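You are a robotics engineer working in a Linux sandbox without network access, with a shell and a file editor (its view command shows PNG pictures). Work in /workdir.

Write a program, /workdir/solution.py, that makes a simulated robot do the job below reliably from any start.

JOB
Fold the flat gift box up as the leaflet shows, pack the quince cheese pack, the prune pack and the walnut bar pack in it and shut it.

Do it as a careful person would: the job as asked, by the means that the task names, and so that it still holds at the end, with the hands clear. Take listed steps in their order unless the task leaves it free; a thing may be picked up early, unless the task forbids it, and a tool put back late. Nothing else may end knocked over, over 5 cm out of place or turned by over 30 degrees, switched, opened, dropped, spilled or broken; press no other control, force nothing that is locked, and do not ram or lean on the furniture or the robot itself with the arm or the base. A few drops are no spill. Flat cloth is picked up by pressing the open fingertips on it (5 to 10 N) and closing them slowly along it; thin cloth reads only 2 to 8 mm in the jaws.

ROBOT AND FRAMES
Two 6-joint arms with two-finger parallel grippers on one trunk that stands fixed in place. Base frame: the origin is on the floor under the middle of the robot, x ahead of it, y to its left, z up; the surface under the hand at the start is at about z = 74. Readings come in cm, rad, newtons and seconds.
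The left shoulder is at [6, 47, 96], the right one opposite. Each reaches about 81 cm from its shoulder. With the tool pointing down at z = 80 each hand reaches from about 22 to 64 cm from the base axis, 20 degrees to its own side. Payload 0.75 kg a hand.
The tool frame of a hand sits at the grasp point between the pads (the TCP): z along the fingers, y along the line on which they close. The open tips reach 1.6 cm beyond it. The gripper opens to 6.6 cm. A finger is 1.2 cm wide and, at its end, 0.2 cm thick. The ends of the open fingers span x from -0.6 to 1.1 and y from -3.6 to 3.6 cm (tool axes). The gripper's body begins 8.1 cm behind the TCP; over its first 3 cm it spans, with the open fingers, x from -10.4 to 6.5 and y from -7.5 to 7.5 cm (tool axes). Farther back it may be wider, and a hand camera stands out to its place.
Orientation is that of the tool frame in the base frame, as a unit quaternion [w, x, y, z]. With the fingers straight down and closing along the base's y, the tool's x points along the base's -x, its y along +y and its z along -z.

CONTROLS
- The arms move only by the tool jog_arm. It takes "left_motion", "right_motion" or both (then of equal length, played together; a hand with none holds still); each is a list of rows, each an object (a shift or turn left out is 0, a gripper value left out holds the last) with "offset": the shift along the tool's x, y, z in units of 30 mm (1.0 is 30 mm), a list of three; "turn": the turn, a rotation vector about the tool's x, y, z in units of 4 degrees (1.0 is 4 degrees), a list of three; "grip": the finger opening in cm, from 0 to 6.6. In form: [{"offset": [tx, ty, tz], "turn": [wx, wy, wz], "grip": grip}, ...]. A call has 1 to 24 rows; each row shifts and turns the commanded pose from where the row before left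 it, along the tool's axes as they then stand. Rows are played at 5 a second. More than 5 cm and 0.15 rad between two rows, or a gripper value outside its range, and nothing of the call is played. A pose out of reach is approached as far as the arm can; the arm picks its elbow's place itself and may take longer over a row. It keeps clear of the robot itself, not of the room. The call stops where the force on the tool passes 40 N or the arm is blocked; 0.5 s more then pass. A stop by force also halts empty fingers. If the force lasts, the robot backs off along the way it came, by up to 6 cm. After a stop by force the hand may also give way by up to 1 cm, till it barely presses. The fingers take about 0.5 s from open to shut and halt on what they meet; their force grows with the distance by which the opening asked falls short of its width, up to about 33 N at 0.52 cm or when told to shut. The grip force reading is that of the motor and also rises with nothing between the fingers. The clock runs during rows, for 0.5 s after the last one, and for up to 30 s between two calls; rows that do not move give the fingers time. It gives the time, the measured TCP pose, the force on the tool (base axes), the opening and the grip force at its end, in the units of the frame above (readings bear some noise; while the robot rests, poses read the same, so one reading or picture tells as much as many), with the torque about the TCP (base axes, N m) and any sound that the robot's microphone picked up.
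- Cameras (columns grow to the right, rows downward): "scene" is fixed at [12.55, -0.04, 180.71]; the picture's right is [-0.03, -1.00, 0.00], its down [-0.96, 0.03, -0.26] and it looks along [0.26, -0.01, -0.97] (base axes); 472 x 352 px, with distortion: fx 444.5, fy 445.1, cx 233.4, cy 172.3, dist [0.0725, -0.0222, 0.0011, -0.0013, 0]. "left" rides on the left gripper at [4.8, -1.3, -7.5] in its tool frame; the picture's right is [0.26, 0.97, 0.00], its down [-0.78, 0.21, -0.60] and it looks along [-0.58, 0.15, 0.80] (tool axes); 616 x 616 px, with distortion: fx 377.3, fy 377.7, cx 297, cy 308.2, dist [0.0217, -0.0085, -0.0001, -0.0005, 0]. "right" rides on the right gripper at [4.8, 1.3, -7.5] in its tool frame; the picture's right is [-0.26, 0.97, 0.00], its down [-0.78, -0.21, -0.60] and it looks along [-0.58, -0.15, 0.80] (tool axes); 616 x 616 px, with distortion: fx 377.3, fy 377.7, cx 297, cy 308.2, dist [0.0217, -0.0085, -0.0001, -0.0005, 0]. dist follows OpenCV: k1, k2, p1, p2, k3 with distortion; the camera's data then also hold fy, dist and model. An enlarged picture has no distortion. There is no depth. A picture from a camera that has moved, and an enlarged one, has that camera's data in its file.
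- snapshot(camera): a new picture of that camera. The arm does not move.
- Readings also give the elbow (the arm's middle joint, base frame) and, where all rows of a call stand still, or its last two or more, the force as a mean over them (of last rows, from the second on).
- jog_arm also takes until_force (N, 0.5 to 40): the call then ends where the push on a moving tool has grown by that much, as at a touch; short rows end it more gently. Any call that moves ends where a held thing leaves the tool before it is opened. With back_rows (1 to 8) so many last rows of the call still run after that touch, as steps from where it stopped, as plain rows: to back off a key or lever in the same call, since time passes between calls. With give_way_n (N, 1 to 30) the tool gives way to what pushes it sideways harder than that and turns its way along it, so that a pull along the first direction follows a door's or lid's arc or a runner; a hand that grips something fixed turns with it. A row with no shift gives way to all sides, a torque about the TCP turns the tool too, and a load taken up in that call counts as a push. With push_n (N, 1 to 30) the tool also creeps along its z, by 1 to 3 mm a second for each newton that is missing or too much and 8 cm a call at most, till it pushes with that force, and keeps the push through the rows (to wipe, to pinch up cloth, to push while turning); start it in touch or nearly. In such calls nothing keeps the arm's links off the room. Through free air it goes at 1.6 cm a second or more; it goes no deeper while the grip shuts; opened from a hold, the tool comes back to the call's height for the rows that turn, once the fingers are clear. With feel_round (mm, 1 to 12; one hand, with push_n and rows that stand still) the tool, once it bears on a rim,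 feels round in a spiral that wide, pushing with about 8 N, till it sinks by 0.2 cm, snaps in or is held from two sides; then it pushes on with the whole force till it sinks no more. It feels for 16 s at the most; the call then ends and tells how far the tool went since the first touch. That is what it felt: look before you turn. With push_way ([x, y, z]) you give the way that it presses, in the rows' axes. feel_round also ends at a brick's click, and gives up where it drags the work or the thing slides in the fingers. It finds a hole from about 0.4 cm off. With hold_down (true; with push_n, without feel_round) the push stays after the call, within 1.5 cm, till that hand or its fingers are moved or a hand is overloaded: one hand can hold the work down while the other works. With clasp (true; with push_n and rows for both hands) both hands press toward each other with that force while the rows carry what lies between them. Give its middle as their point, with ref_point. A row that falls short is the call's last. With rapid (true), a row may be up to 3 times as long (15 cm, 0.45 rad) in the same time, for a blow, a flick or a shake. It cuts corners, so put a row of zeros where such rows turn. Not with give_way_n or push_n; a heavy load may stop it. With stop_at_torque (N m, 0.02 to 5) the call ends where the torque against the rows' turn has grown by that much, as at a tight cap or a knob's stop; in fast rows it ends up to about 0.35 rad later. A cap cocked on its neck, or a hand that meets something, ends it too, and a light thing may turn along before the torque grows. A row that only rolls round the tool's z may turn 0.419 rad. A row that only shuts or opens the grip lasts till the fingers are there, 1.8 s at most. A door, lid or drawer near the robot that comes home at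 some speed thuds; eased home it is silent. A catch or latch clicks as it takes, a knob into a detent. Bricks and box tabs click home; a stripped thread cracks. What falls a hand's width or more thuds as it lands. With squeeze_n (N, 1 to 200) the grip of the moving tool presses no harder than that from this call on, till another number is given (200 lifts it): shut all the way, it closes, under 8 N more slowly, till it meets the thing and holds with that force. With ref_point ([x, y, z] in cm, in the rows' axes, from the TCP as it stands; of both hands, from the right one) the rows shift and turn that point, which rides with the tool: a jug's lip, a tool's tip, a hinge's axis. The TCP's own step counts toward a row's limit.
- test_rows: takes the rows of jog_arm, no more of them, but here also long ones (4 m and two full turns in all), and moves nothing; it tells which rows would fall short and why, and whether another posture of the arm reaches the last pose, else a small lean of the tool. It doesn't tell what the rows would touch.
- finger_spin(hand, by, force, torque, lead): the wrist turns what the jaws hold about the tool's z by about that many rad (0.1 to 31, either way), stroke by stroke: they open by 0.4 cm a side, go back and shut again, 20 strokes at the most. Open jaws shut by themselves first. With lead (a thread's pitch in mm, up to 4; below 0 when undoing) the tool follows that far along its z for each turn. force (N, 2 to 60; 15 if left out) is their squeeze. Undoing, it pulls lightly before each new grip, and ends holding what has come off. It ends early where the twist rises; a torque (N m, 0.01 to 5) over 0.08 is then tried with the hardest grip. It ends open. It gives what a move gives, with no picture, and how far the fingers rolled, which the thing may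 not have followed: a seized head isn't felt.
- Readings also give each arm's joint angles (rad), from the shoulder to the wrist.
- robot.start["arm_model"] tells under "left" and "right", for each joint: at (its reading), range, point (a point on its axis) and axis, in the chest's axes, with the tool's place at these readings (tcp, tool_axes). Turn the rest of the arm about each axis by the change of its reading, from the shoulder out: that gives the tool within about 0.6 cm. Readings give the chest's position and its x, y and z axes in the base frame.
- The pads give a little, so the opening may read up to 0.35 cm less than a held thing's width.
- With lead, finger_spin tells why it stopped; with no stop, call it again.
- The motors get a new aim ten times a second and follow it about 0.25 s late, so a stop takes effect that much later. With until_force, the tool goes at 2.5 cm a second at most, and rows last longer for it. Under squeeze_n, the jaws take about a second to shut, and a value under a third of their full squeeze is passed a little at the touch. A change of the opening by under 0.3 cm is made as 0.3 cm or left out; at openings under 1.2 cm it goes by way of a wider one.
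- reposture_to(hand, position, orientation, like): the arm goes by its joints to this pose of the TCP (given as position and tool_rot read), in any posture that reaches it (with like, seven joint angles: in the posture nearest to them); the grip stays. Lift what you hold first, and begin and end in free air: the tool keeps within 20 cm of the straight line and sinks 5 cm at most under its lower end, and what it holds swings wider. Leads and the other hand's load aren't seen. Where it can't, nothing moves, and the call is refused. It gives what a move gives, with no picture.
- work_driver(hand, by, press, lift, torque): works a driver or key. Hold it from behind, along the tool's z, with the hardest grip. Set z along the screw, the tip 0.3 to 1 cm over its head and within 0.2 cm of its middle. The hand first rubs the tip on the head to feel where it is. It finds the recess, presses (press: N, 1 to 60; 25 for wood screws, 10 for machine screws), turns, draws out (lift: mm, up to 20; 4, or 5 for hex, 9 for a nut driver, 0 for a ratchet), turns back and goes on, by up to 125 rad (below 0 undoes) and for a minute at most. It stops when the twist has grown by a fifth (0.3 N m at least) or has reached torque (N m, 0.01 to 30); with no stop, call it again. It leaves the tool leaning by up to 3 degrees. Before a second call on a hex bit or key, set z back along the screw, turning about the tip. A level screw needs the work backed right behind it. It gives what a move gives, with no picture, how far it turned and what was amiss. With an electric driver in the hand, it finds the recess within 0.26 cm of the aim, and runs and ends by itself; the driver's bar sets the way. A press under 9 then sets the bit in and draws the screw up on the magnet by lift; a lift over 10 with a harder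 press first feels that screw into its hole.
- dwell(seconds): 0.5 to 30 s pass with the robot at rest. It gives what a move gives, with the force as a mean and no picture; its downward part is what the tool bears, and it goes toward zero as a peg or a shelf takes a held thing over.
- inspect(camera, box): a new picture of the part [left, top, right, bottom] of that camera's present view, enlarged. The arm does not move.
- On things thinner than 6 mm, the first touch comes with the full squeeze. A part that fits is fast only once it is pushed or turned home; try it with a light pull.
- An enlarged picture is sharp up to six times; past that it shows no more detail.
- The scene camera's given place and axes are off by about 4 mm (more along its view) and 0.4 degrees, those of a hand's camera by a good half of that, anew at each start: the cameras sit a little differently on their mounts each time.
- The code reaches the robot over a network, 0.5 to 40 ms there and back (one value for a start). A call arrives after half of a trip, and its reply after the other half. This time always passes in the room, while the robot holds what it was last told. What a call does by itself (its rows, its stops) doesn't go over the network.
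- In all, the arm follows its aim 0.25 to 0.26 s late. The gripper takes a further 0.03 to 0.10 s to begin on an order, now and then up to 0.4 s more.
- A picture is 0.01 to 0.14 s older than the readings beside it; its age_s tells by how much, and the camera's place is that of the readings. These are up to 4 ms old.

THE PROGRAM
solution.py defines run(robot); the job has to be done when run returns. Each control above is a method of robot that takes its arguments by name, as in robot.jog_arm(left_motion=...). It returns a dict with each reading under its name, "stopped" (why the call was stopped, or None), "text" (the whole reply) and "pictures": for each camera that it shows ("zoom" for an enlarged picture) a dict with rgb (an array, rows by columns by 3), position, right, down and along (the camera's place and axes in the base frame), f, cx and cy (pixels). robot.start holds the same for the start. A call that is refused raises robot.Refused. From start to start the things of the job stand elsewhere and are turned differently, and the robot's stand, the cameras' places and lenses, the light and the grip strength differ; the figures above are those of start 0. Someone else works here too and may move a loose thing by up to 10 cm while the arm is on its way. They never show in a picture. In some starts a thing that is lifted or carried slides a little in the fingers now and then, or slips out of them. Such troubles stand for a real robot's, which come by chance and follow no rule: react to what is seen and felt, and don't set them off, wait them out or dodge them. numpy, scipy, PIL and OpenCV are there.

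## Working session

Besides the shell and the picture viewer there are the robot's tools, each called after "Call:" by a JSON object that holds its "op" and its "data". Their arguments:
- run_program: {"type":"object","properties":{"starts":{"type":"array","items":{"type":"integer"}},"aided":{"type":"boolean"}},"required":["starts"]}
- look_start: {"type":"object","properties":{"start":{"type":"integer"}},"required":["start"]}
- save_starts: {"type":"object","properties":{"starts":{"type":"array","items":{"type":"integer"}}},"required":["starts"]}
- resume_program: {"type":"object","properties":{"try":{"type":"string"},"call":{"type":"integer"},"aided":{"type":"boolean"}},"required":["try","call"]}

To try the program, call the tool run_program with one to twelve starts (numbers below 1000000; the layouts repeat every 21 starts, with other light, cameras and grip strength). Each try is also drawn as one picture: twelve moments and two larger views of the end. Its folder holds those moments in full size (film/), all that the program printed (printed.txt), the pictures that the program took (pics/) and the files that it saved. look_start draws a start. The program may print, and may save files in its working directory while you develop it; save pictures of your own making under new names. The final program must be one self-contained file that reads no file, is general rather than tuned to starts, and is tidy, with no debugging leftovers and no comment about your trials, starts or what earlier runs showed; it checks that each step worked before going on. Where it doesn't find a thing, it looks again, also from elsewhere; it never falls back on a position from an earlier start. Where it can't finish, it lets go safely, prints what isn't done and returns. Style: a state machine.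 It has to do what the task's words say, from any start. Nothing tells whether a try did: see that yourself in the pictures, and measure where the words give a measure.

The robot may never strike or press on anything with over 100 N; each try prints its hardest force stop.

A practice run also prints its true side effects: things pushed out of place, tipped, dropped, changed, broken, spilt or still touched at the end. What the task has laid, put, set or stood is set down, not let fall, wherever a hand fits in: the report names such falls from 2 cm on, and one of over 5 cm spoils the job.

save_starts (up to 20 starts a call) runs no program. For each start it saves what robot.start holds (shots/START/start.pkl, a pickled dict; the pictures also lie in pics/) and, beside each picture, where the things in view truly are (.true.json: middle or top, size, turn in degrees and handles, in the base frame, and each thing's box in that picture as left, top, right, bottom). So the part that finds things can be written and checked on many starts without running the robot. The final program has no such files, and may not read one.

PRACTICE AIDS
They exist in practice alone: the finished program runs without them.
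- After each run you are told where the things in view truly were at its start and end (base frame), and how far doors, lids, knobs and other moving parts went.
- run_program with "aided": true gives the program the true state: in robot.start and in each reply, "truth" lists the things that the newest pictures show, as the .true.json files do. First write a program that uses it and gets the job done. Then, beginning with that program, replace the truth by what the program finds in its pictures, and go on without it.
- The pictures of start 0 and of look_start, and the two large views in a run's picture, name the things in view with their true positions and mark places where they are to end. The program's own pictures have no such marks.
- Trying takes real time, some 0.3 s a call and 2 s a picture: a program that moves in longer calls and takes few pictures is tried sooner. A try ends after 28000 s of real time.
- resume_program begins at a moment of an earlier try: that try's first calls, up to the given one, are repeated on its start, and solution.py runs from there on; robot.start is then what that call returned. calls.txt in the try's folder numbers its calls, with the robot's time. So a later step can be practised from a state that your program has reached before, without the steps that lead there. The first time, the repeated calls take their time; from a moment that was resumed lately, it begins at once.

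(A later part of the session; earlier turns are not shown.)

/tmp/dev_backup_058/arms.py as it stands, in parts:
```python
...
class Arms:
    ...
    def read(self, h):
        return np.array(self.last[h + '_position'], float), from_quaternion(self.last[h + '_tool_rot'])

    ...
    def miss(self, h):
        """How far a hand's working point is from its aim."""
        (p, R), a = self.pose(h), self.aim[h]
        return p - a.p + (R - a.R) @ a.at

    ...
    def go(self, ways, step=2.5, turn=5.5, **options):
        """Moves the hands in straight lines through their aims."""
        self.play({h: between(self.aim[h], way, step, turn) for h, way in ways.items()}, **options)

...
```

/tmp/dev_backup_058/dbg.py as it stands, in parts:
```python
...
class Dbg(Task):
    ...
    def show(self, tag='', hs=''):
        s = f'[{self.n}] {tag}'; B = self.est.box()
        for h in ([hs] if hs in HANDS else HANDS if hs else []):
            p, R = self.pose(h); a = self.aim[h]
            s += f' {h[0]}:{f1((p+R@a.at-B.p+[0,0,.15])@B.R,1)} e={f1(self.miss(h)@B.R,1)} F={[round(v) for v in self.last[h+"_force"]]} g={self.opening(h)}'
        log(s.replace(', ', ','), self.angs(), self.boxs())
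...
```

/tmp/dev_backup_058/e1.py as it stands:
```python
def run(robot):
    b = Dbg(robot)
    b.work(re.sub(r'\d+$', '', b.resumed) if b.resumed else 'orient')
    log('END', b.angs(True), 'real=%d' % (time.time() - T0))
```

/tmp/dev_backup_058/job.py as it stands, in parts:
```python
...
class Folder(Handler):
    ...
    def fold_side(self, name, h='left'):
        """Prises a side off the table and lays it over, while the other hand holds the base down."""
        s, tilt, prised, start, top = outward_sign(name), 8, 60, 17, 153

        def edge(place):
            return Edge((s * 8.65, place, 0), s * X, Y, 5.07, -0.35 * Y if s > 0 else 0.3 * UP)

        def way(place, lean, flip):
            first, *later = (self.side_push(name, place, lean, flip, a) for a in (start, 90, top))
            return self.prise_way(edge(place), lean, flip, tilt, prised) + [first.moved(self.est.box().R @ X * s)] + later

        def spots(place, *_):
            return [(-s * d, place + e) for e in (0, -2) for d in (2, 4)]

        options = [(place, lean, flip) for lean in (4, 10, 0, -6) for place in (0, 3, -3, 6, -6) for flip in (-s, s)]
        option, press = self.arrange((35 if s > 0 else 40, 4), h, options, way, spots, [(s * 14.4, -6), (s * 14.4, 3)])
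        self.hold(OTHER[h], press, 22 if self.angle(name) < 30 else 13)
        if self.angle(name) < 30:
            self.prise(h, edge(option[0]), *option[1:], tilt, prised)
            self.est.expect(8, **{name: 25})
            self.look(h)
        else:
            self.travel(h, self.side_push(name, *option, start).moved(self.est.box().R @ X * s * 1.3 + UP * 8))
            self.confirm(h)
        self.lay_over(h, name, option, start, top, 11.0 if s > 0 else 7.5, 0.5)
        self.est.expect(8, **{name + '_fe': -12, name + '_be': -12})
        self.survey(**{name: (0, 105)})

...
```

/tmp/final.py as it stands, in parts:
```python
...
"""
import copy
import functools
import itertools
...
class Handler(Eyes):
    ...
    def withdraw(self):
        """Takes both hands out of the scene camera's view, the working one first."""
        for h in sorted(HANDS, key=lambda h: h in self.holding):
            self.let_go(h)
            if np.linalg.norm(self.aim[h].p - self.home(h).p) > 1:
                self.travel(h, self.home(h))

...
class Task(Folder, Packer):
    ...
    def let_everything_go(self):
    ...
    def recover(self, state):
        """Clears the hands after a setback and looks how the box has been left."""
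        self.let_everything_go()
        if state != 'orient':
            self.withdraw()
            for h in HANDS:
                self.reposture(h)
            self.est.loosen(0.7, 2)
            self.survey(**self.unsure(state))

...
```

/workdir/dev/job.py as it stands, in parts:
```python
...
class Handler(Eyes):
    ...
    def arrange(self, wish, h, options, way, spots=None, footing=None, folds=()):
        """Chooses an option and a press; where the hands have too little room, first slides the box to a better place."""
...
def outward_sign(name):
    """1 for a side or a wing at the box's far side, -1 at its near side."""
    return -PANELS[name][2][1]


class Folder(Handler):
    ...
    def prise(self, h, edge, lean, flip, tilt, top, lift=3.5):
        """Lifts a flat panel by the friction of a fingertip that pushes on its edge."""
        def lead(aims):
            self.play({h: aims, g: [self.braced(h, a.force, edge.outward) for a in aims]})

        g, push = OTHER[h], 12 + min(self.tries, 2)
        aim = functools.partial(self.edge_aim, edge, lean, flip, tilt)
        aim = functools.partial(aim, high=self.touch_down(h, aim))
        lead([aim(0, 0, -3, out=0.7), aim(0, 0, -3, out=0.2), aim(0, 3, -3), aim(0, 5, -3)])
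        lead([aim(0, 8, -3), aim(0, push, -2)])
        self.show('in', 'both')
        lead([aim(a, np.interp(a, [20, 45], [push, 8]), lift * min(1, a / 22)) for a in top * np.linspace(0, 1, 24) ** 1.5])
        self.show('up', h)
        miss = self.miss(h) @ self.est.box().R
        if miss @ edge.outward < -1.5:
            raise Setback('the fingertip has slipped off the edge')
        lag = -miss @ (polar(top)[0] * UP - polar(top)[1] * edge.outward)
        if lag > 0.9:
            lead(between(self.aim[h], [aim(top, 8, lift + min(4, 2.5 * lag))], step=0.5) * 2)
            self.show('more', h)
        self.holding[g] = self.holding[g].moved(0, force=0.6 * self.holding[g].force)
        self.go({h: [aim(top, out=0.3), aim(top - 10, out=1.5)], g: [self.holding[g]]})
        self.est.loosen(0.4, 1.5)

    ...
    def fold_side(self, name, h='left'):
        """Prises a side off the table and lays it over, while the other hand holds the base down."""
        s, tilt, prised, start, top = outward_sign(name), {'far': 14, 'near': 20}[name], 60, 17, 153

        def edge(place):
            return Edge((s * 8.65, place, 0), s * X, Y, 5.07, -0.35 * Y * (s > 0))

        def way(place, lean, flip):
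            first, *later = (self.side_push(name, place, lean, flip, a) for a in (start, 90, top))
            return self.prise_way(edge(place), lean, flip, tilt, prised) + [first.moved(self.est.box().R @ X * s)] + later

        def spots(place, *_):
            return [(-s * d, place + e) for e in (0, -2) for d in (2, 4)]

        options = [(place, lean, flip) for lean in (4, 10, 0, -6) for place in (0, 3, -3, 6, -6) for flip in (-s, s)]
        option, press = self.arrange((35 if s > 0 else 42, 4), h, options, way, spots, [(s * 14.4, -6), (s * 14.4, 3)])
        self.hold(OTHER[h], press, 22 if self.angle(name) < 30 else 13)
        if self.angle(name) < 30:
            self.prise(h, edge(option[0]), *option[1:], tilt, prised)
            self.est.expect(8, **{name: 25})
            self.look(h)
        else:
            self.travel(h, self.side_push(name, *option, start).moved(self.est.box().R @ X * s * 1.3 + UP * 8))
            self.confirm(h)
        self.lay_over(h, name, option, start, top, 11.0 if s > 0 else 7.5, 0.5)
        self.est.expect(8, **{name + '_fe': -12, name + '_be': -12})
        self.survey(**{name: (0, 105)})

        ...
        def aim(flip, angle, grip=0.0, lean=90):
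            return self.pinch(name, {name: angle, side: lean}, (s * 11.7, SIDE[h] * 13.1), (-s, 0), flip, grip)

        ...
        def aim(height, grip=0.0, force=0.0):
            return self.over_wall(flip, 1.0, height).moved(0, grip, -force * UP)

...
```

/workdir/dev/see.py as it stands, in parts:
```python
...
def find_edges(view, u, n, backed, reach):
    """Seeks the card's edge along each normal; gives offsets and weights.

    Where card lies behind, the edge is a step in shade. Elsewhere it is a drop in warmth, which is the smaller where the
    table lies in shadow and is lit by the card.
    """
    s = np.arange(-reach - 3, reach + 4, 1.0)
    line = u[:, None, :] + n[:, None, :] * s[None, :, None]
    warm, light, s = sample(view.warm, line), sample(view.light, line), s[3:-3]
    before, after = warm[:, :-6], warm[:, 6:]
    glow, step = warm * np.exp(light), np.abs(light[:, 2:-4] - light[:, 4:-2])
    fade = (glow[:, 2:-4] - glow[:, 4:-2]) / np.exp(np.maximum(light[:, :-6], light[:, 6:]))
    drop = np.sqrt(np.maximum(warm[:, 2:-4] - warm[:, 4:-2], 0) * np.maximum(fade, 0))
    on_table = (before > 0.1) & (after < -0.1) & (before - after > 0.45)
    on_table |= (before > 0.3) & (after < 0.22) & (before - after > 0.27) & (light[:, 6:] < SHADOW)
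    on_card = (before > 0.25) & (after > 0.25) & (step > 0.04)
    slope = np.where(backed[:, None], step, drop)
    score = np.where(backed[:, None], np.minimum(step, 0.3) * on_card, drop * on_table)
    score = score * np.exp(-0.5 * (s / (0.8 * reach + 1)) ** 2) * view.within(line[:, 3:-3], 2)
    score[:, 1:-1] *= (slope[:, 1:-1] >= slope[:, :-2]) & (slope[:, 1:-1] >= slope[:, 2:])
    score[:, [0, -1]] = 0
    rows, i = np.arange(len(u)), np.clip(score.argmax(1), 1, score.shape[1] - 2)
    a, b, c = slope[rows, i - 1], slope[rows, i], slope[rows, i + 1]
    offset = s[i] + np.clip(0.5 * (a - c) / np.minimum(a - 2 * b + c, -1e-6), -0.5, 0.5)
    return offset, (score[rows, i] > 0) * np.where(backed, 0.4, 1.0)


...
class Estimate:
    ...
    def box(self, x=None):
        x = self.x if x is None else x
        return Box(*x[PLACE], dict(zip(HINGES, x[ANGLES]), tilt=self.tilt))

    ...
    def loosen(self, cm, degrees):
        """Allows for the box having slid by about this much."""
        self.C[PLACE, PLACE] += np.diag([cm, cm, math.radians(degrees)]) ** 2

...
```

```bash
cd /workdir/dev && sed -n 566,822p job.py
```

```text
    def crease_top(self, h='right'):
        """Bends the crease at the front wall's top, with the pads over the narrow strip beyond it."""
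        def astride(flip):
            return self.top_pinch(flip, self.angle('front'), self.angle('top') + self.angle('inner') / 2, 3.5)

        def way(flip):
            return [astride(flip).backed(7), astride(flip), self.top_pinch(flip, 35, 50), self.top_pinch(flip, 20, 100)]

        (flip,), press = self.arrange((35, 4), h, FLIPS, way, lambda _: FRONT_HOLDS)
        self.hold(OTHER[h], press, 12)
        self.travel(h, astride(flip).backed(7))
        self.confirm(h)
        self.go({h: [astride(flip).backed(3)]})
        self.look(h)
        self.go({h: [astride(flip)]}, step=1)
        self.settle(h)
        self.shut(h, astride(flip))
        self.show('shut', h)
        for tops in (np.linspace(10, 50, 8), np.linspace(50, 100, 8)):
            self.go({h: [self.top_pinch(flip, np.interp(top, [0, 100], [self.angle('front'), 20]), top) for top in tops]})
            self.show('top', h)
        self.dwell(5)
        loose = self.top_pinch(flip, 40, 65, 3.5)
        self.go({h: [self.top_pinch(flip, 40, 65), loose, loose, loose.backed(7)]})
        self.est.loosen(0.3, 1)
        self.est.expect(5, front=38, top=48, inner=13)
        self.look(h)

    def on_inner(self, flip, front, top, inner, tilt, push=0.0, clear=0.0):
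        """One fingertip on the inner wall; once the front wall is upright, the other stands before it."""
        Rp, tp = panel_frames({'front': front, 'top': top, 'inner': inner})['inner']
        point = Rp @ [0, -18.4, -0.3 - clear] + tp + UP * CARD / 2
        grip = (point[1] + 9.5) / polar(tilt)[0] if front == 90 else 6.0
        return self.place(point, -UP + Y * tand(tilt), flip * Y, grip, (0, flip * grip / 2, TIP), push * Rp[:, 2])

    def on_front(self, flip, front, tilt, push=0.0, clear=0.0):
        """One fingertip on the front wall's outer face."""
        Rp, tp = panel_frames({'front': front})['front']
        point = Rp @ [0, -13.0, -0.2 - clear] + tp
        return self.place(point, -UP + Y * tand(tilt), flip * Y, 6.2, (0, -flip * 3.1, TIP), push * Rp[:, 2])

    def over_wall(self, flip, grip, height, out=0.0):
        """The fingers astride the double wall, the outer one on its outer face."""
        return self.place([0, grip / 2 - 9.31 - out, height], -UP, flip * Y, grip)

    def roll_front(self, h='right'):
        """Rolls the inner wall over with one finger while the other keeps the front wall upright."""
        front, top, inner = (self.angle(name) for name in ('front', 'top', 'inner'))

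        def rising(flip):
            if top + inner > 90:
                return [self.on_front(flip, front, 55, clear=1.5), self.on_front(flip, front, 55, 3),
                        self.on_front(flip, (front + 90) / 2, 42, 3), self.on_front(flip, 90, 28, 3)]
            return [self.on_inner(flip, front, top, inner, 35, clear=2.2), self.on_inner(flip, front, top, inner, 35),
                    self.on_inner(flip, 72, top + 5, inner + 4, 35, 1), self.on_inner(flip, 90, top + 8, inner + 6, 35, 1.5)]

        def rolling(flip):
            return [self.on_inner(flip, 90, 78, max(35, inner + 6), 25 if inner < 40 else 10, 3),
                    self.on_inner(flip, 90, 88, max(55, inner + 10), 3, 3)]

        def way(flip):
            return (rising(flip) if front < 78 else []) + rolling(flip) + [self.over_wall(flip, 1.0, 0.6)]

        (flip,), press = self.arrange((35, 4), h, FLIPS, way, lambda _: FRONT_HOLDS)
        if OTHER[h] not in self.holding:
            self.hold(OTHER[h], press, 12)
        if front < 78:
            self.travel(h, rising(flip)[0].backed(3))
            if self.tries:
                self.confirm(h)
            self.go({h: rising(flip)[:1]})
            self.settle(h, 0.3)
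            self.go({h: rising(flip)[1:]}, step=0.6, turn=3)
            self.show('upright', h)
            self.go({h: rolling(flip)}, step=0.6, turn=3)
            self.show('bend', h)
            if self.miss(h)[2] > 2:
                raise Setback('the inner wall has caught on the ears')
        else:
            self.travel(h, self.over_wall(flip, 4.4, 8, 1.0))
            self.confirm(h)
            self.go({h: [self.over_wall(flip, 4.4, 1.5, 1.0)]}, step=1)
        self.squeeze_front(h, flip)

    def squeeze_front(self, h, flip):
        """Squeezes the inner wall against the front wall and draws it down until its tabs click."""
        def aim(height, grip=0.0, force=0.0):
            return self.over_wall(flip, 1.0, height).moved(0, grip, -force * UP)

        closing = (2.8, 0.7), (2.2, 1.0), (1.7, 1.5), (1.3, 2.0)
        stroke = [(2.3, 0)] * 3 + [(2.0, 0.5), (1.7, 1), (1.4, 1.2), (1.1, 1.2), (0.9, 1.2), (0.9, 1.2)]
        self.go({h: [self.over_wall(flip, 3.4, 0.6)]}, step=0.6)
        self.show('low', h)
        self.play({h: [self.over_wall(flip, grip, height) for grip, height in closing for _ in range(2)]})
        self.est.expect(4, front=52, top=52, inner=60)
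        for squeeze in (8, 11, 14, 9):
            self.play({h: [aim(2.3)] * 4}, squeeze_n=200)
            self.show(f'squeeze {self.fine()}', h)
            if not 0.5 < self.opening(h) < 1.9:
                raise Setback('the inner wall has not rolled in')
            self.play({h: [aim(height, force=part * min(squeeze, 10)) for height, part in stroke]}, squeeze_n=squeeze)
            self.show(f'pushed {squeeze} {self.fine()} {self.last[h + "_grasp_force"]}', h)
            if self.clicks:
                break
            if self.opening(h) > 1.0:
                self.play({h: [aim(height) for height in (0.9, 0.9, 0.9, 1.3, 1.3)]}, squeeze_n=200)
                self.show(f'low squeeze {self.fine()}', h)
            self.play({h: [aim(height, 1.5) for height in (0.9, 0.9, 1.6, 2.3)]})
        self.go({h: [aim(0.9, 3.0), aim(0.9, 3.0), aim(7.5, 3.0)]}, squeeze_n=200)
        self.show(f'rolled {self.fine()}', h)
        self.est.loosen(0.3, 1)

    def seat_tabs(self, h='right'):
        """Presses on the double wall's top, over both tabs."""
        def aim(lean, flip, height, force=0.0):
            return self.place([0, -8.45, height], leaning(-Y, lean), flip * X, 6.6, force=-force * UP)

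        option = self.handiest(h, itertools.product((0, 5), (1, -1)), lambda *o: [aim(*o, 5.4)])
        self.travel(h, aim(*option, 8.5))
        self.look(h)
        self.go({h: [aim(*option, 6.2)]})
        self.settle(h)
        for force in (4, 10):
            self.go({h: [aim(*option, 5.5, force)]})
        self.dwell(2)
        self.show('seat ' + self.fine(), h)
        self.go({h: [aim(*option, 5.6), aim(*option, 9)]})
        self.est.expect(2, top=84, inner=96)

    def guide(self, name, point, slants, stages, rest, tilt=0, h='left'):
        """Pinches a part of the lid, leads it through stages of the folds' angles, holds it at the last and lets it go at rest.

        The other hand holds the double wall; by a tilt of the box it first lifts a flat lid off the table.
        """
        def aim(slant, flip, angles, grip=0.0):
            c, s = polar(slant)
            return self.pinch(name, angles, (point[0], point[1] + angles.get('pull', 0)), (s, -c), flip, grip)

        def path(slant, flip, n):
            start = {**self.est.box().angles, 'tilt': tilt, 'pull': 0}
            ends = list(itertools.accumulate([start, *stages, rest], lambda a, b: {**a, **b}))
            return [aim(slant, flip, {k: a[k] + (b[k] - a[k]) * t for k in a})
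                    for a, b in zip(ends, ends[1:]) for t in np.linspace(0, 1, n + 1)[1:]]

        def way(slant, flip):
            return [aim(slant, flip, {'tilt': tilt}, 5.0).backed(6)] + path(slant, flip, 3)

        option, _ = self.arrange((37, -3), h, list(itertools.product(slants, (1, -1))), way)
        g, n = OTHER[h], 12
        tipping = self.clamp(lambda a: self.tipped(a, np.linspace(0, tilt, n + 1)), g)
        if tilt:
            self.play({g: tipping})
            self.est.tilt = tilt
            self.est.expect(3, back=self.angle('back'))
            self.show('tipped', g)
        self.travel(h, aim(*option, {}, 5.5).backed(6))
        self.confirm(h)
        self.go({h: [aim(*option, {}, 5.5)]}, step=1.5)
        self.shut(h, self.aim[h])
        self.show('shut', h)
        aims = path(*option, n)
        if tilt:
            self.play({h: aims[:n], g: tipping[-2::-1]})
            self.est.tilt, aims = 0.0, aims[n:]
            self.show('level', 'both')
        self.go({h: aims[:-n]}, turn=7)
        self.show(name, h)
        self.dwell(6)
        loose = aims[-1].moved(0, 4.0)
        self.go({h: aims[-n:] + [loose, loose, loose.backed(7)]}, turn=7)
        self.est.loosen(0.3, 1)
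        self.est.expect(5, **{fold: rest.get(fold, self.angle(fold)) for fold in HINGES if fold in ('back', 'lid', *rest)})

    def raise_back(self):
        stages = [{'tilt': 0, 'back': max(33, self.angle('back') + 20)}, {'back': 90, 'lid': 5, 'pull': 0.5 + 0.4 * self.tries}]
        self.guide('flap', (0, 33.3), (15, 0, 30), stages, {'back': 36, 'lid': -1, 'pull': 0}, tilt=20)
        self.survey(back=(3, 51), lid=(-6, 30))

    def fold_wing(self, name, top=115):
        s = outward_sign(name)
        self.guide(name, (s * 11.0, 27.2), (-20 * s, -35 * s, -10 * s), [{name: top}], {name: 0.58 * top})
        self.survey(**{name: (0, 90)})

    def fold_flap(self, top=120):
        stages = [{'back': 20, 'flap': 60}, {'back': 10, 'flap': top}]
        self.guide('flap', (0, 33.3), (15, 30, 0), stages, {'back': 20, 'flap': 0.58 * top})
        self.survey(flap=(0, 90))

    def crease_wing(self, name, h='left'):
        """Lays a wing over onto the lid, which the other hand holds down."""
        outward, top = self.est.box().R @ X * outward_sign(name), 156 + 3 * self.tries

        def way(*option):
            aims = [self.side_push(name, *option, a).amid(LID_FLAT) for a in (60, 90, top)]
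            return [aims[0].moved(outward * 1.2 + UP * 5)] + aims

        options = [(place, lean, flip) for lean in (15, 25, 5) for place in (24, 26, 22) for flip in (1, -1)]
        option, press = self.arrange((37, -4), h, options, way, lambda *_: [(0, 16), (0, 15), (-2, 15), (2, 15)], folds=LID_FLAT)
        self.hold(OTHER[h], press, 13)
        back = self.angle('back')
        self.est.expect(2, **LID_FLAT)
        self.travel(h, way(*option)[0])
        self.confirm(h)
        self.lay_over(h, name, option, min(self.angle(name), 80), top, 3.5, 0.1)
        self.est.expect(4, back=back)
        self.survey(**{name: (50, 110)})

    def stand_lid(self, h='left', tilt=12):
        """Pushes the lid up from behind, so that it comes to rest nearly upright."""
        def aim(swing, flip, back, lid, tipped=0, **touch):
            c, s = polar(np.interp(back + lid, [20, 128], [28, 55]))
            z, folds = rot(UP, swing) @ [0, -c, -s], {'back': back, 'lid': lid, 'tilt': tipped}
            return self.against('lid', folds, (0, 29.6), z, flip * np.cross(z, UP), 0.0, **touch).amid(folds)

        def way(*option):
            start = aim(*option, self.angle('back'), self.angle('lid'), tilt, clear=1.5)
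            return [start.moved(self.est.box().R @ [0, 5, 1]), start, aim(*option, 55, 0), aim(*option, 90, 38)]

        option, _ = self.arrange((37, -3), h, list(itertools.product((0, 15, 30), (-1, 1))), way)
        tipping = self.clamp(lambda a: self.tipped(a, np.linspace(0, tilt, 6)), OTHER[h])
        self.play({OTHER[h]: tipping})
        self.est.tilt = tilt
        self.travel(h, way(*option)[0])
        self.go({h: [way(*option)[1], aim(*option, self.angle('back'), 0, tilt)]})
        self.show('under', h)
        self.play({OTHER[h]: tipping[::-1]})
        self.est.tilt = 0.0
        rise = [aim(*option, a, 0, push=0.5) for a in np.linspace(self.angle('back') + 2 * tilt, 90, 14)]
        self.go({h: rise + [aim(*option, 90, a, push=0.7) for a in np.linspace(0, 38, 7)]}, turn=7)
        self.show('stood', h)
        self.dwell(8)
        easing = [aim(*option, *angles) for angles in np.linspace((90, 38), (42, 16), 10)]
        self.go({h: easing + [aim(*option, 42, 16, clear=5)]}, turn=7)
        self.est.expect(4, back=42, lid=16)
        self.survey(back=(0, 70))

    def lower_lid(self, h='left'):
        """Pushes the lid over until the flap is about to enter the box, and keeps it there."""
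        def aim(flip, back, lid, **touch):
            folds, z = {'back': back, 'lid': lid}, leaning(Y, np.interp(back + lid, [50, 158], [50, 25]))
            return self.against('lid', folds, (0, np.interp(lid, [38, 68], [27, 23.5])), z, flip * X, 4.0, **touch).amid(folds)

        def now():
            return self.angle('back'), self.angle('lid')

        def way(flip):
            return [aim(flip, *now(), clear=5), aim(flip, *now()), aim(flip, 90, 38), aim(flip, 90, 68)]

        (flip,), _ = self.arrange((37, -3), h, FLIPS, way)
        self.travel(h, way(flip)[0])
        self.confirm(h)
        self.settle(h, 0.3)
        self.go({h: [aim(flip, *angles, push=0.5) for angles in np.linspace(now(), (90, 30), 14)]}, turn=7)
        self.show('upright', h)
        self.go({h: [aim(flip, 90, a, push=1.0) for a in np.linspace(30, 68, 16)]})
        self.settle(h, 0.3)
        self.show('lower', h)
```

```bash
cd /workdir/dev && ./prs 055 059 060 | awk '{for(i=1;i<=NF;i++) if($i=="in"){split($(i+1),a,","); if (a[1]!="None" && (a[1]>0.9||a[1]<-0.9)) print}}' | cut -c1-150; echo; ./prs 055 059 | cut -d' ' -f1,2 | sort | uniq -c; grep -h -A1 "SETBACK sides.*slipped" ../runs/055*/log.txt ../runs/060*/log.txt | grep look | grep -o -E "WRONG \{[^}]*\}| (near|far)\??=[0-9-]+" | tr '\n' ' '; grep -h -B1 -A2 "\] in r:" ../runs/059*/log.txt | head -5;  grep -h "\] in l" ../runs/05[59]*/log.txt | grep -E "r:\[-?[0-9.]+,-1[5-9]" | sed -E 's/.*(r:\[[^]]*\] e=\[[^]]*\]).*/\1/' | tr '\n' ' '
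```

```text
far SLIP 23 (0,10,-1) at -0.2,-0.1,0.8 dn -0.4 12 in -1.0,-0.3,0.0 F17,1,-1 r 0.3,0.2,0.2 F0,1,11 up -2.4,-0.1,-1.7 -> None [0.5,0.2,-0.2]
far SLIP 23 (-3,10,-1) at -0.2,-0.2,0.8 dn -0.4 12 in -2.5,-1.2,0.1 F14,-1,-1 r 0.2,0.3,0.3 F-9,-8,19 up -2.9,-0.2,-2.3 -> None [0.1,0.3,-0.5]
far SLIP 27 (0,10,-1) at 0.1,0.1,0.4 dn -0.2 11 in -1.0,-0.5,0.0 F17,0,-3 r -0.7,0.7,0.0 F-10,-8,18 up -4.0,-1.6,-1.8 -> None [0.0,0.2,0.1]
far SLIP 45 (-6,10,-1) at -0.6,-0.2,-1.9 dn -0.0 12 in -3.9,-2.0,0.1 F22,-10,-1 r -0.1,0.1,0.1 F-13,-8,26 up -2.1,0.3,-3.1 -> None [0.1,-0.2,-0.1]
far SLIP 45 (-6,10,-1) at -0.6,-0.7,-1.9 dn -0.1 15 in -3.8,-1.5,0.1 F17,-4,-2 r 0.1,0.3,0.2 F-8,-9,26 up -1.7,0.7,-2.9 -> None [0.2,0.2,-0.3]
far SLIP 45 (-6,4,-1) at -0.4,-0.4,-1.4 dn -0.1 14 in -4.2,-1.5,0.1 F12,0,-3 r 0.2,0.1,0.2 F-13,-14,27 up -1.8,0.4,-2.5 -> None [0.5,0.1,0.6]
far SLIP 45 (-6,10,-1) at -0.3,-0.3,-1.9 dn -0.1 15 in -4.3,-1.5,0.3 F8,1,-2 r 1.1,0.0,0.4 F-4,-3,18 up -2.2,0.1,-2.1 -> None [0.4,0.0,1.8]
far SLIP 45 (-6,10,-1) at 0.1,-0.2,0.2 dn -0.1 14 in -4.7,-1.4,0.2 F3,8,0 r 0.1,-0.1,0.3 F-13,-15,28 up -1.9,0.4,-2.2 -> None 
far SLIP 62 (6,10,-1) at 0.1,-0.6,-0.3 dn -0.2 12 in -1.0,-0.4,0.1 F15,0,-2 r -1.1,0.3,0.2 F-10,-10,27 up -3.5,-1.7,-1.7 -> None [0.0,0.1,-0.1]

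      8 far SLIP
      4 far STOP
     19 far ok
     21 near SLIP
      5 near STOP
     20 near ok
WRONG {far: 52/15}  far?=15 WRONG {far: 42/38}  near?=1  far=38 WRONG {far: 42/38, near: 85/88, near_be: -15/-18}  far=38 WRONG {near_fe: -12/-31, near_be: -13/-31} WRONG {far: 3/43, near: 92/87, near_fe: -12/-28, near_be: -11/-28}  far=43 WRONG {far: 21/43, near: 92/87, near_fe: -15/-28, near_be: -12/-22}  far=43 WRONG {far: 15/43, near: 92/87, near_fe: -15/-28, near_be: -12/2}  far=43 WRONG {far: 9/43, near: 92/87, near_fe: -15/-28, near_be: -11/12}  far=43 WRONG {far: 27/43, near: 91/88, near_fe: -16/-28, near_be: -11/9}  near=88  far=43 r:[0.0,-19.6,0.0] e=[0.0,0.1,0.1] r:[-0.2,-19.8,0.1] e=[-0.2,-0.0,-0.0] r:[-0.1,-19.6,0.2] e=[-0.1,0.2,0.0] r:[-0.2,-19.8,-0.1] e=[-0.2,-0.1,-0.0] r:[0.1,-19.7,0.0] e=[0.1,-0.0,0.0] r:[0.0,-19.7,0.1] e=[0.0,0.0,0.0] r:[-0.1,-19.7,0.0] e=[-0.1,0.1,0.0] r:[0.1,-19.8,0.0] e=[0.1,-0.1,0.0] r:[0.0,-19.9,0.1] e=[0.0,-0.2,0.0] r:[0.2,-19.8,0.1] e=[0.2,-0.0,0.1] r:[-0.0,-19.7,0.0] e=[-0.0,-0.0,0.0] r:[-0.2,-19.7,0.2] e=[-0.2,-0.0,0.1] r:[-0.2,-19.7,-0.0] e=[-0.2,0.0,0.0] r:[-0.3,-19.7,0.2] e=[-0.3,0.0,0.0] r:[-0.2,-19.7,-0.0] e=[-0.2,0.0,0.0] r:[0.0,-19.7,-0.1] e=[0.0,0.0,-0.0] r:[0.1,-19.7,0.0] e=[0.1,-0.0,0.0] r:[-0.1,-19.8,0.0] e=[-0.1,-0.1,-0.0] r:[-0.1,-19.6,-0.1] e=[-0.1,0.2,0.0] r:[0.0,-19.8,0.1] e=[0.0,-0.1,0.0] r:[0.1,-19.9,0.0] e=[0.1,-0.1,0.0] r:[0.2,-19.8,0.1] e=[0.2,-0.1,0.0] r:[-0.2,-19.7,0.2] e=[-0.2,-0.0,0.0] r:[0.1,-19.8,0.0] e=[0.1,-0.1,0.0] 
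```

```bash
cd /workdir/dev && python3 - <<'E'
import re
s=open('job.py').read()
s=s.replace("outward_sign(name), {'far': 14, 'near': 20}[name], 60, 17, 153","outward_sign(name), 8, 60, 17, 153")
s=s.replace("self.arrange((35 if s > 0 else 42, 4), h, options, way, spots,","self.arrange((35 if s > 0 else 40, 4), h, options, way, spots,")
s=s.replace('''        """Lifts a flat panel by the friction of a fingertip that pushes on its edge."""
''','''        """Lifts a flat panel by the friction of a fingertip that pushes on its edge; if that meets no edge, it is up already."""
''')
s=s.replace('''        self.show('in', 'both')
''','''        self.show('in', 'both')
        if self.miss(h) @ self.est.box().R @ edge.outward < -2.0:
            self.go({h: [aim(0, out=1.0), aim(0, out=1.5, high=4)], g: [self.holding[g]]})
            self.est.loosen(0.4, 1.5)
            return
''')
open('job.py','w').write(s)
s=open('see.py').read()
s=s.replace('''    Where card lies behind, the edge is a step in shade. Elsewhere it is a drop in warmth, which is the smaller where the
    table lies in shadow and is lit by the card.
''','''    Where card lies behind, the edge is a step in shade. Elsewhere it is a drop in warmth, which is the smaller where the
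    table lies in shadow and is lit by the card; in hard light it is a drop into the dark.
''')
s=s.replace('''    on_table = (before > 0.1) & (after < -0.1) & (before - after > 0.45)
''','''    into_dark = (before > 0.1) & (light[:, :-6] - light[:, 6:] > 1.1)
    drop = np.where(into_dark, np.maximum(drop, fade), drop)
    on_table = into_dark | (before > 0.1) & (after < -0.1) & (before - after > 0.45)
''')
open('see.py','w').write(s)
E
diff /tmp/dev_backup_058/job.py job.py | grep -v "^---" | cut -c1-200 | head -70; sed -n '/def go/,/def settle/p' arms.py
```

```text
405c405
<         """Lifts a flat panel by the friction of a fingertip that pushes on its edge."""
>         """Lifts a flat panel by the friction of a fingertip that pushes on its edge; if that meets no edge, it is up already."""
414a415,418
>         if self.miss(h) @ self.est.box().R @ edge.outward < -2.0:
>             self.go({h: [aim(0, out=1.0), aim(0, out=1.5, high=4)], g: [self.holding[g]]})
>             self.est.loosen(0.4, 1.5)
>             return
461c465
<             return Edge((s * 8.65, place, 0), s * X, Y, 5.07, -0.35 * Y if s > 0 else 0.3 * UP)
>             return Edge((s * 8.65, place, 0), s * X, Y, 5.07, -0.35 * Y * (s > 0))
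899d902
< GOOD_FIT = 0.7
927,928c930,931
<     def sight(self, name, view, near=None, within=17.0):
<         """Seeks a pack in a view, and notes it if it fits well; gives the pack and whether it does."""
>     def sight(self, name, view, near=None):
>         """Seeks a pack in a view, and notes it if it fits fairly; gives the pack and how well it fits."""
930c933
<             close = True if near is None else np.linalg.norm(P[:, :2] - near.p[:2], axis=1) < within
>             close = True if near is None else np.linalg.norm(P[:, :2] - near.p[:2], axis=1) < 17
933,935c936,938
<         pack, share = find_pack(view, name, self.floor, allowed)
<         self.seen_pack(name, view, pack, share)
<         if share > GOOD_FIT:
>         pack, fit = find_pack(view, name, self.floor, allowed)
>         self.seen_pack(name, view, pack, fit)
>         if fit > FAIR_FIT:
937c940
<         return pack, share > GOOD_FIT
>         return pack, fit
939,947c942,946
<     def locate(self, name, h='right'):
<         """Finds a pack in the scene picture, with both hands out of the way, or else from a hand."""
<         self.withdraw()
<         self.packs.pop(name, None)
<         self.whole = self.view('scene')
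<         pack, _ = self.sight(name, self.whole)
<         if pack is not None and self.sight(name, self.overhead(pack.corners(3)), pack, 8)[1]:
<             return
<         for spot in ([] if pack is None else [pack.p[:2]]) + [self.est.box().p[:2], *LOOKOUTS]:
>     def searches(self, spots, h='right'):
>         """Views of these spots of the table: enlarged scene pictures first, then pictures from a hand."""
>         for spot in spots:
>             yield self.overhead(np.r_[spot, TABLE] + CUBE * [18, 18, 2])
>         for spot in spots:
951,953c950,965
<             if self.visit(h, aims) and self.sight(name, self.view(h))[1]:
<                 return
<         raise Setback(f'the {name} pack is not in sight')
>             if self.visit(h, aims):
>                 yield self.view(h)
> 
>     def locate(self, name):
>         """Finds a pack anew, with both hands out of the way; looks from more places until it shows clearly."""
>         self.withdraw()
>         self.packs.pop(name, None)
>         self.whole = self.view('scene')
>         (rough, _), best = self.sight(name, self.whole), (None, FAIR_FIT)
>         for view in self.searches(([] if rough is None else [rough.p[:2]]) + [self.est.box().p[:2], *LOOKOUTS]):
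>             best = max(best, self.sight(name, view), key=lambda found: found[1])
>             if best[1] > CLEAR_FIT:
>                 break
>         if best[0] is None:
>             raise Setback(f'the {name} pack is not in sight')
>         self.packs[name] = best[0]
982,983c994,995
<         pack, sure = self.sight(name, self.view(h), known)
<         if not sure:
>         pack, fit = self.sight(name, self.view(h), known)
    def go(self, ways, step=2.5, turn=5.5, **options):
        """Moves the hands in straight lines through their aims."""
        self.play({h: between(self.aim[h], way, step, turn) for h, way in ways.items()}, **options)

    def settle(self, h, tolerance=0.15):
```

```bash
cd /workdir/dev && head -20 base.py && python3 - <<'E'
s=open('task.py').read()
s=s.replace('''                    self.let_everything_go()
                    print(''','''                    self.let_everything_go()
                    with contextlib.suppress(Setback):
                        self.withdraw()
                    print(''')
open('task.py','w').write(s)
s=open('base.py').read()
s=s.replace('import copy\n','import contextlib\nimport copy\n',1)
open('base.py','w').write(s)
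E
./mkfinal /tmp/final.py; ./mk e1.py; sed -n '/def travel/,/^    def [a-z_]*(self, h):$/p' arms.py | head -60
```

```text
import copy
import functools
import itertools
import math
import re

import cv2
import numpy as np
from scipy.optimize import least_squares
from scipy.spatial.transform import Rotation


# ---------------------------------------------------------------- geometry

X, Y, UP = np.eye(3)
TABLE = 74.0


def unit(v):
    v = np.asarray(v, float)
2391 lines, longest 130
    def travel(self, h, goal):
        """Takes a hand through free air to an aim, by the first of several ways that has room, or else by the best."""
        end = ik(h, goal.p, goal.R)
        if end is None:
            raise Setback('a pose is out of reach')
        here, home, ways = Aim(*fk(h, self.q[h])), ik(h, self.home(h).p, DOWN), [[end]]
        for height in (86, 92, 100):
            a, b = raised(h, here, height), raised(h, goal, height)
            ways += [[a, end], [b, end], [a, b, end], [a, np.r_[home[:5], a[5]], np.r_[home[:5], b[5]], b, end]]
        routes = []
        for stops in ways:
            aims = self.route(h, stops, goal.grip)
            lack = self.crowding(h, [here] + aims, self.opening(h) if goal.grip is None else goal.grip)
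            routes.append((len(aims) + 100 * lack, aims))
            if not lack:
                break
        self.play({h: min(routes, key=lambda route: route[0])[1][:-1] + [goal]})
```

Call:
{"op": "run_program", "data": {"starts": [45,64,65,66,67,68,69,70,71,72,73,74]}}

```text
start 45: the program ran to its end; ended at 1296 s after 648 calls; force stops 0; side effects: none; picture: runs/061_start45/film.png
truly, at the start (base frame, cm): flat gift box middle [39.6, 4.9, 74.1], turned -27.0 degrees; quince cheese pack middle [40.3, -20.4, 75.1], turned -167.0 degrees; flat gift box inside top [39.7, 5.1, 74.3], turned -27.0 degrees; prune pack middle [28.4, -23.5, 75.1], turned -88.0 degrees; walnut bar pack middle [48.8, -29.6, 75.0], turned -5.0 degrees; flat gift box left side middle [29.6, 10.0, 74.1], turned to 0.0 degrees (shut 90.0, open 0.0); flat gift box front wall middle [34.3, -5.5, 74.1], turned to -0.0 degrees (shut 90.0, open 0.0); flat gift box left front ear middle [24.3, -0.5, 74.1], turned to -0.0 degrees (shut 90.0, open 0.0); flat gift box wall top middle [33.0, -8.1, 74.1], turned to -0.0 degrees (shut 90.0, open 0.0); flat gift box back wall middle [44.9, 15.4, 74.1], turned to -0.0 degrees (shut 90.0, open 0.0); flat gift box right side middle [49.6, -0.2, 74.1], turned to 0.0 degrees (shut 90.0, open 0.0); flat gift box left back ear middle [34.9, 20.4, 74.1], turned to 0.0 degrees (shut 90.0, open 0.0); flat gift box inner wall middle [31.7, -10.7, 74.1], turned to 0.0 degrees (shut 90.0, open 0.0); flat gift box right front ear middle [44.3, -10.6, 74.1], turned to -0.0 degrees (shut 90.0, open 0.0); flat gift box right back ear middle [54.8, 10.3, 74.1], turned to 0.0 degrees (shut 90.0, open 0.0); flat gift box lid middle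 [49.9, 25.4, 74.1], turned to 0.0 degrees (shut 90.0, open 0.0)
truly, at the end (base frame, cm): flat gift box middle [36.3, -5.7, 74.1], turned 5.0 degrees; flat gift box wall top middle [37.0, -14.6, 79.3], turned to 89.2 degrees (shut 90.0, open 0.0); flat gift box left front ear middle [31.3, -15.0, 76.7], turned to 89.6 degrees (shut 90.0, open 0.0); flat gift box front wall middle [37.0, -14.9, 76.7], turned to 89.4 degrees (shut 90.0, open 0.0); flat gift box inner wall middle [37.0, -14.2, 76.7], turned to 90.0 degrees (shut 90.0, open 0.0); flat gift box lid flap middle [37.0, -13.7, 76.9], turned to 87.0 degrees (shut 90.0, open 0.0); flat gift box left side middle [27.6, -6.5, 76.7], turned to 89.3 degrees (shut 90.0, open 0.0); flat gift box left lid wing middle [28.1, -6.1, 77.1], turned to 91.0 degrees (shut 90.0, open 0.0); flat gift box lid middle [36.2, -5.1, 79.1], turned to 92.8 degrees (shut 90.0, open 0.0)
truly, parts that move: flat gift box left side turns from 90 (shut) to 0 (open) degrees: 0 at the start, 0 to 148.3 on the way, 89.3 at the end; flat gift box front wall turns from 90 (shut) to 0 (open) degrees: -0 at the start, -0.6 to 90.4 on the way, 89.4 at the end; flat gift box left front ear turns from 90 (shut) to 0 (open) degrees: -0 at the start, -34.3 to 151.1 on the way, 89.6 at the end; flat gift box wall top turns from 90 (shut) to 0 (open) degrees: -0 at the start, -0.2 to 97.1 on the way, 89.2 at the end; flat gift box back wall turns from 90 (shut) to 0 (open) degrees: -0 at the start, -2.1 to 90.6 on the way, 87.9 at the end; flat gift box right side turns from 90 (shut) to 0 (open) degrees: 0 at the start, 0 to 146.7 on the way, 89.3 at the end; flat gift box left back ear turns from 90 (shut) to 0 (open) degrees: 0 at the start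, -34.3 to 157.6 on the way, 89.8 at the end; flat gift box inner wall turns from 90 (shut) to 0 (open) degrees: 0 at the start, -8.6 to 101 on the way, 90 at the end
The box is folded, packed and shut.

start 64: the program ran to its end; ended at 1155 s after 555 calls; force stops 0; side effects: none; picture: runs/061_start64/film.png
truly, at the start (base frame, cm): flat gift box middle [32.6, 11.4, 74.1], turned -22.0 degrees; quince cheese pack middle [25.2, -10.7, 75.1], turned -13.0 degrees; flat gift box inside top [32.7, 11.5, 74.3], turned -22.0 degrees; prune pack middle [47.1, -12.9, 75.1], turned -25.0 degrees; walnut bar pack middle [43.2, -27.1, 75.0], turned 34.0 degrees; flat gift box front wall middle [28.2, 0.5, 74.1], turned to -0.0 degrees (shut 90.0, open 0.0); flat gift box wall top middle [27.1, -2.2, 74.1], turned to -0.0 degrees (shut 90.0, open 0.0); flat gift box inner wall middle [26.0, -4.8, 74.1], turned to 0.0 degrees (shut 90.0, open 0.0); flat gift box left front ear middle [17.8, 4.8, 74.1], turned to -0.0 degrees (shut 90.0, open 0.0); flat gift box right front ear middle [38.5, -3.8, 74.1], turned to -0.0 degrees (shut 90.0, open 0.0); flat gift box left side middle [22.3, 15.6, 74.1], turned to 0.0 degrees (shut 90.0, open 0.0); flat gift box right side middle [43.0, 7.1, 74.1], turned to 0.0 degrees (shut 90.0, open 0.0); flat gift box back wall middle [37.1, 22.2, 74.1], turned to -0.0 degrees (shut 90.0, open 0.0); flat gift box left back ear middle [26.7, 26.4, 74.1], turned to 0.0 degrees (shut 90.0, open 0.0); flat gift box right back ear middle [47.4, 17.9, 74.1], turned to 0.0 degrees (shut 90.0, open 0.0)
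truly, at the end (base frame, cm): flat gift box middle [37.1, -4.9, 74.1], turned 1.0 degrees; flat gift box wall top middle [37.3, -13.7, 79.3], turned to 88.1 degrees (shut 90.0, open 0.0); flat gift box front wall middle [37.3, -14.0, 76.7], turned to 89.4 degrees (shut 90.0, open 0.0); flat gift box inner wall middle [37.3, -13.3, 76.8], turned to 91.1 degrees (shut 90.0, open 0.0); flat gift box lid flap middle [37.3, -12.9, 76.8], turned to 86.6 degrees (shut 90.0, open 0.0); flat gift box left side middle [28.5, -5.1, 76.7], turned to 89.5 degrees (shut 90.0, open 0.0); flat gift box left lid wing middle [29.0, -4.7, 77.1], turned to 91.5 degrees (shut 90.0, open 0.0); flat gift box lid middle [37.1, -4.2, 79.1], turned to 93.2 degrees (shut 90.0, open 0.0); flat gift box back wall middle [36.9, 4.4, 76.7], turned to 87.9 degrees (shut 90.0, open 0.0)
truly, parts that move: flat gift box front wall turns from 90 (shut) to 0 (open) degrees: -0 at the start, -0.7 to 90.4 on the way, 89.4 at the end; flat gift box wall top turns from 90 (shut) to 0 (open) degrees: -0 at the start, -2.6 to 97 on the way, 88.1 at the end; flat gift box inner wall turns from 90 (shut) to 0 (open) degrees: 0 at the start, -6.9 to 110.6 on the way, 91.1 at the end; flat gift box left front ear turns from 90 (shut) to 0 (open) degrees: -0 at the start, -41.8 to 150.8 on the way, 89.6 at the end; flat gift box right front ear turns from 90 (shut) to 0 (open) degrees: -0 at the start, -29.9 to 149.6 on the way, 89.6 at the end; flat gift box left side turns from 90 (shut) to 0 (open) degrees: 0 at the start, 0 to 150.1 on the way, 89.5 at the end; flat gift box right side turns from 90 (shut) to 0 (open) degrees: 0 at the start, 0 to 147.3 on the way, 89.5 at the end; flat gift box back wall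 turns from 90 (shut) to 0 (open) degrees: -0 at the start, -2.1 to 90.6 on the way, 87.9 at the end
The box is folded, packed and shut.

start 65: the program ran to its end; ended at 1323 s after 660 calls; force stops 0; side effects: none; picture: runs/061_start65/film.png
truly, at the start (base frame, cm): flat gift box middle [32.3, 3.9, 74.1], turned 11.0 degrees; quince cheese pack middle [26.3, -44.6, 75.1], turned 72.0 degrees; flat gift box inside top [32.3, 4.0, 74.3], turned 11.0 degrees; prune pack middle [30.3, -29.4, 75.1], turned -116.0 degrees; walnut bar pack middle [43.8, -42.8, 75.0], turned -3.0 degrees; flat gift box front wall middle [34.5, -7.7, 74.1], turned to -0.0 degrees (shut 90.0, open 0.0); flat gift box right side middle [43.4, 5.9, 74.1], turned to 0.0 degrees (shut 90.0, open 0.0); flat gift box wall top middle [35.0, -10.5, 74.1], turned to -0.0 degrees (shut 90.0, open 0.0); flat gift box right front ear middle [45.5, -5.6, 74.1], turned to -0.0 degrees (shut 90.0, open 0.0); flat gift box inner wall middle [35.5, -13.3, 74.1], turned to 0.0 degrees (shut 90.0, open 0.0); flat gift box left side middle [21.3, 1.8, 74.1], turned to 0.0 degrees (shut 90.0, open 0.0); flat gift box left front ear middle [23.5, -9.7, 74.1], turned to -0.0 degrees (shut 90.0, open 0.0); flat gift box back wall middle [30.2, 15.4, 74.1], turned to -0.0 degrees (shut 90.0, open 0.0); flat gift box right back ear middle [41.2, 17.4, 74.1], turned to 0.0 degrees (shut 90.0, open 0.0); box leaflet middle [61.8, 4.0, 87.3], turned -100.0 degrees; flat gift box left back ear middle [19.2, 13.3, 74.1], turned to 0.0 degrees (shut 90.0, open 0.0)
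truly, at the end (base frame, cm): flat gift box wall top middle [36.8, -14.2, 79.3], turned to 85.1 degrees (shut 90.0, open 0.0); flat gift box front wall middle [36.8, -14.5, 76.7], turned to 89.5 degrees (shut 90.0, open 0.0); flat gift box inner wall middle [36.8, -13.8, 76.8], turned to 94.1 degrees (shut 90.0, open 0.0); flat gift box lid flap middle [36.8, -13.4, 76.6], turned to 86.8 degrees (shut 90.0, open 0.0); flat gift box lid middle [36.8, -4.7, 79.0], turned to 93.1 degrees (shut 90.0, open 0.0); flat gift box left side middle [28.2, -5.4, 76.7], turned to 90.5 degrees (shut 90.0, open 0.0); flat gift box left lid wing middle [28.7, -5.0, 77.0], turned to 91.5 degrees (shut 90.0, open 0.0); flat gift box back wall middle [36.8, 3.9, 76.7], turned to 88.5 degrees (shut 90.0, open 0.0)
truly, parts that move: flat gift box front wall turns from 90 (shut) to 0 (open) degrees: -0 at the start, -0.7 to 90.5 on the way, 89.5 at the end; flat gift box right side turns from 90 (shut) to 0 (open) degrees: 0 at the start, 0 to 145.4 on the way, 89.5 at the end; flat gift box wall top turns from 90 (shut) to 0 (open) degrees: -0 at the start, -3.5 to 97.6 on the way, 85.1 at the end; flat gift box right front ear turns from 90 (shut) to 0 (open) degrees: -0 at the start, -25.3 to 149.5 on the way, 89.6 at the end; flat gift box inner wall turns from 90 (shut) to 0 (open) degrees: 0 at the start, -6 to 110.2 on the way, 94.1 at the end; flat gift box left side turns from 90 (shut) to 0 (open) degrees: 0 at the start, 0 to 153.9 on the way, 90.5 at the end; flat gift box left front ear turns from 90 (shut) to 0 (open) degrees: -0 at the start, -55.5 to 150.9 on the way, 89.6 at the end; flat gift box back wall turns from 90 (shut) to 0 (open) degrees: -0 at the start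, -2.1 to 90.5 on the way, 88.5 at the end
The box is folded, packed and shut.

start 66: the program ran to its end; ended at 1315 s after 634 calls; force stops 0; side effects: none; picture: runs/061_start66/film.png
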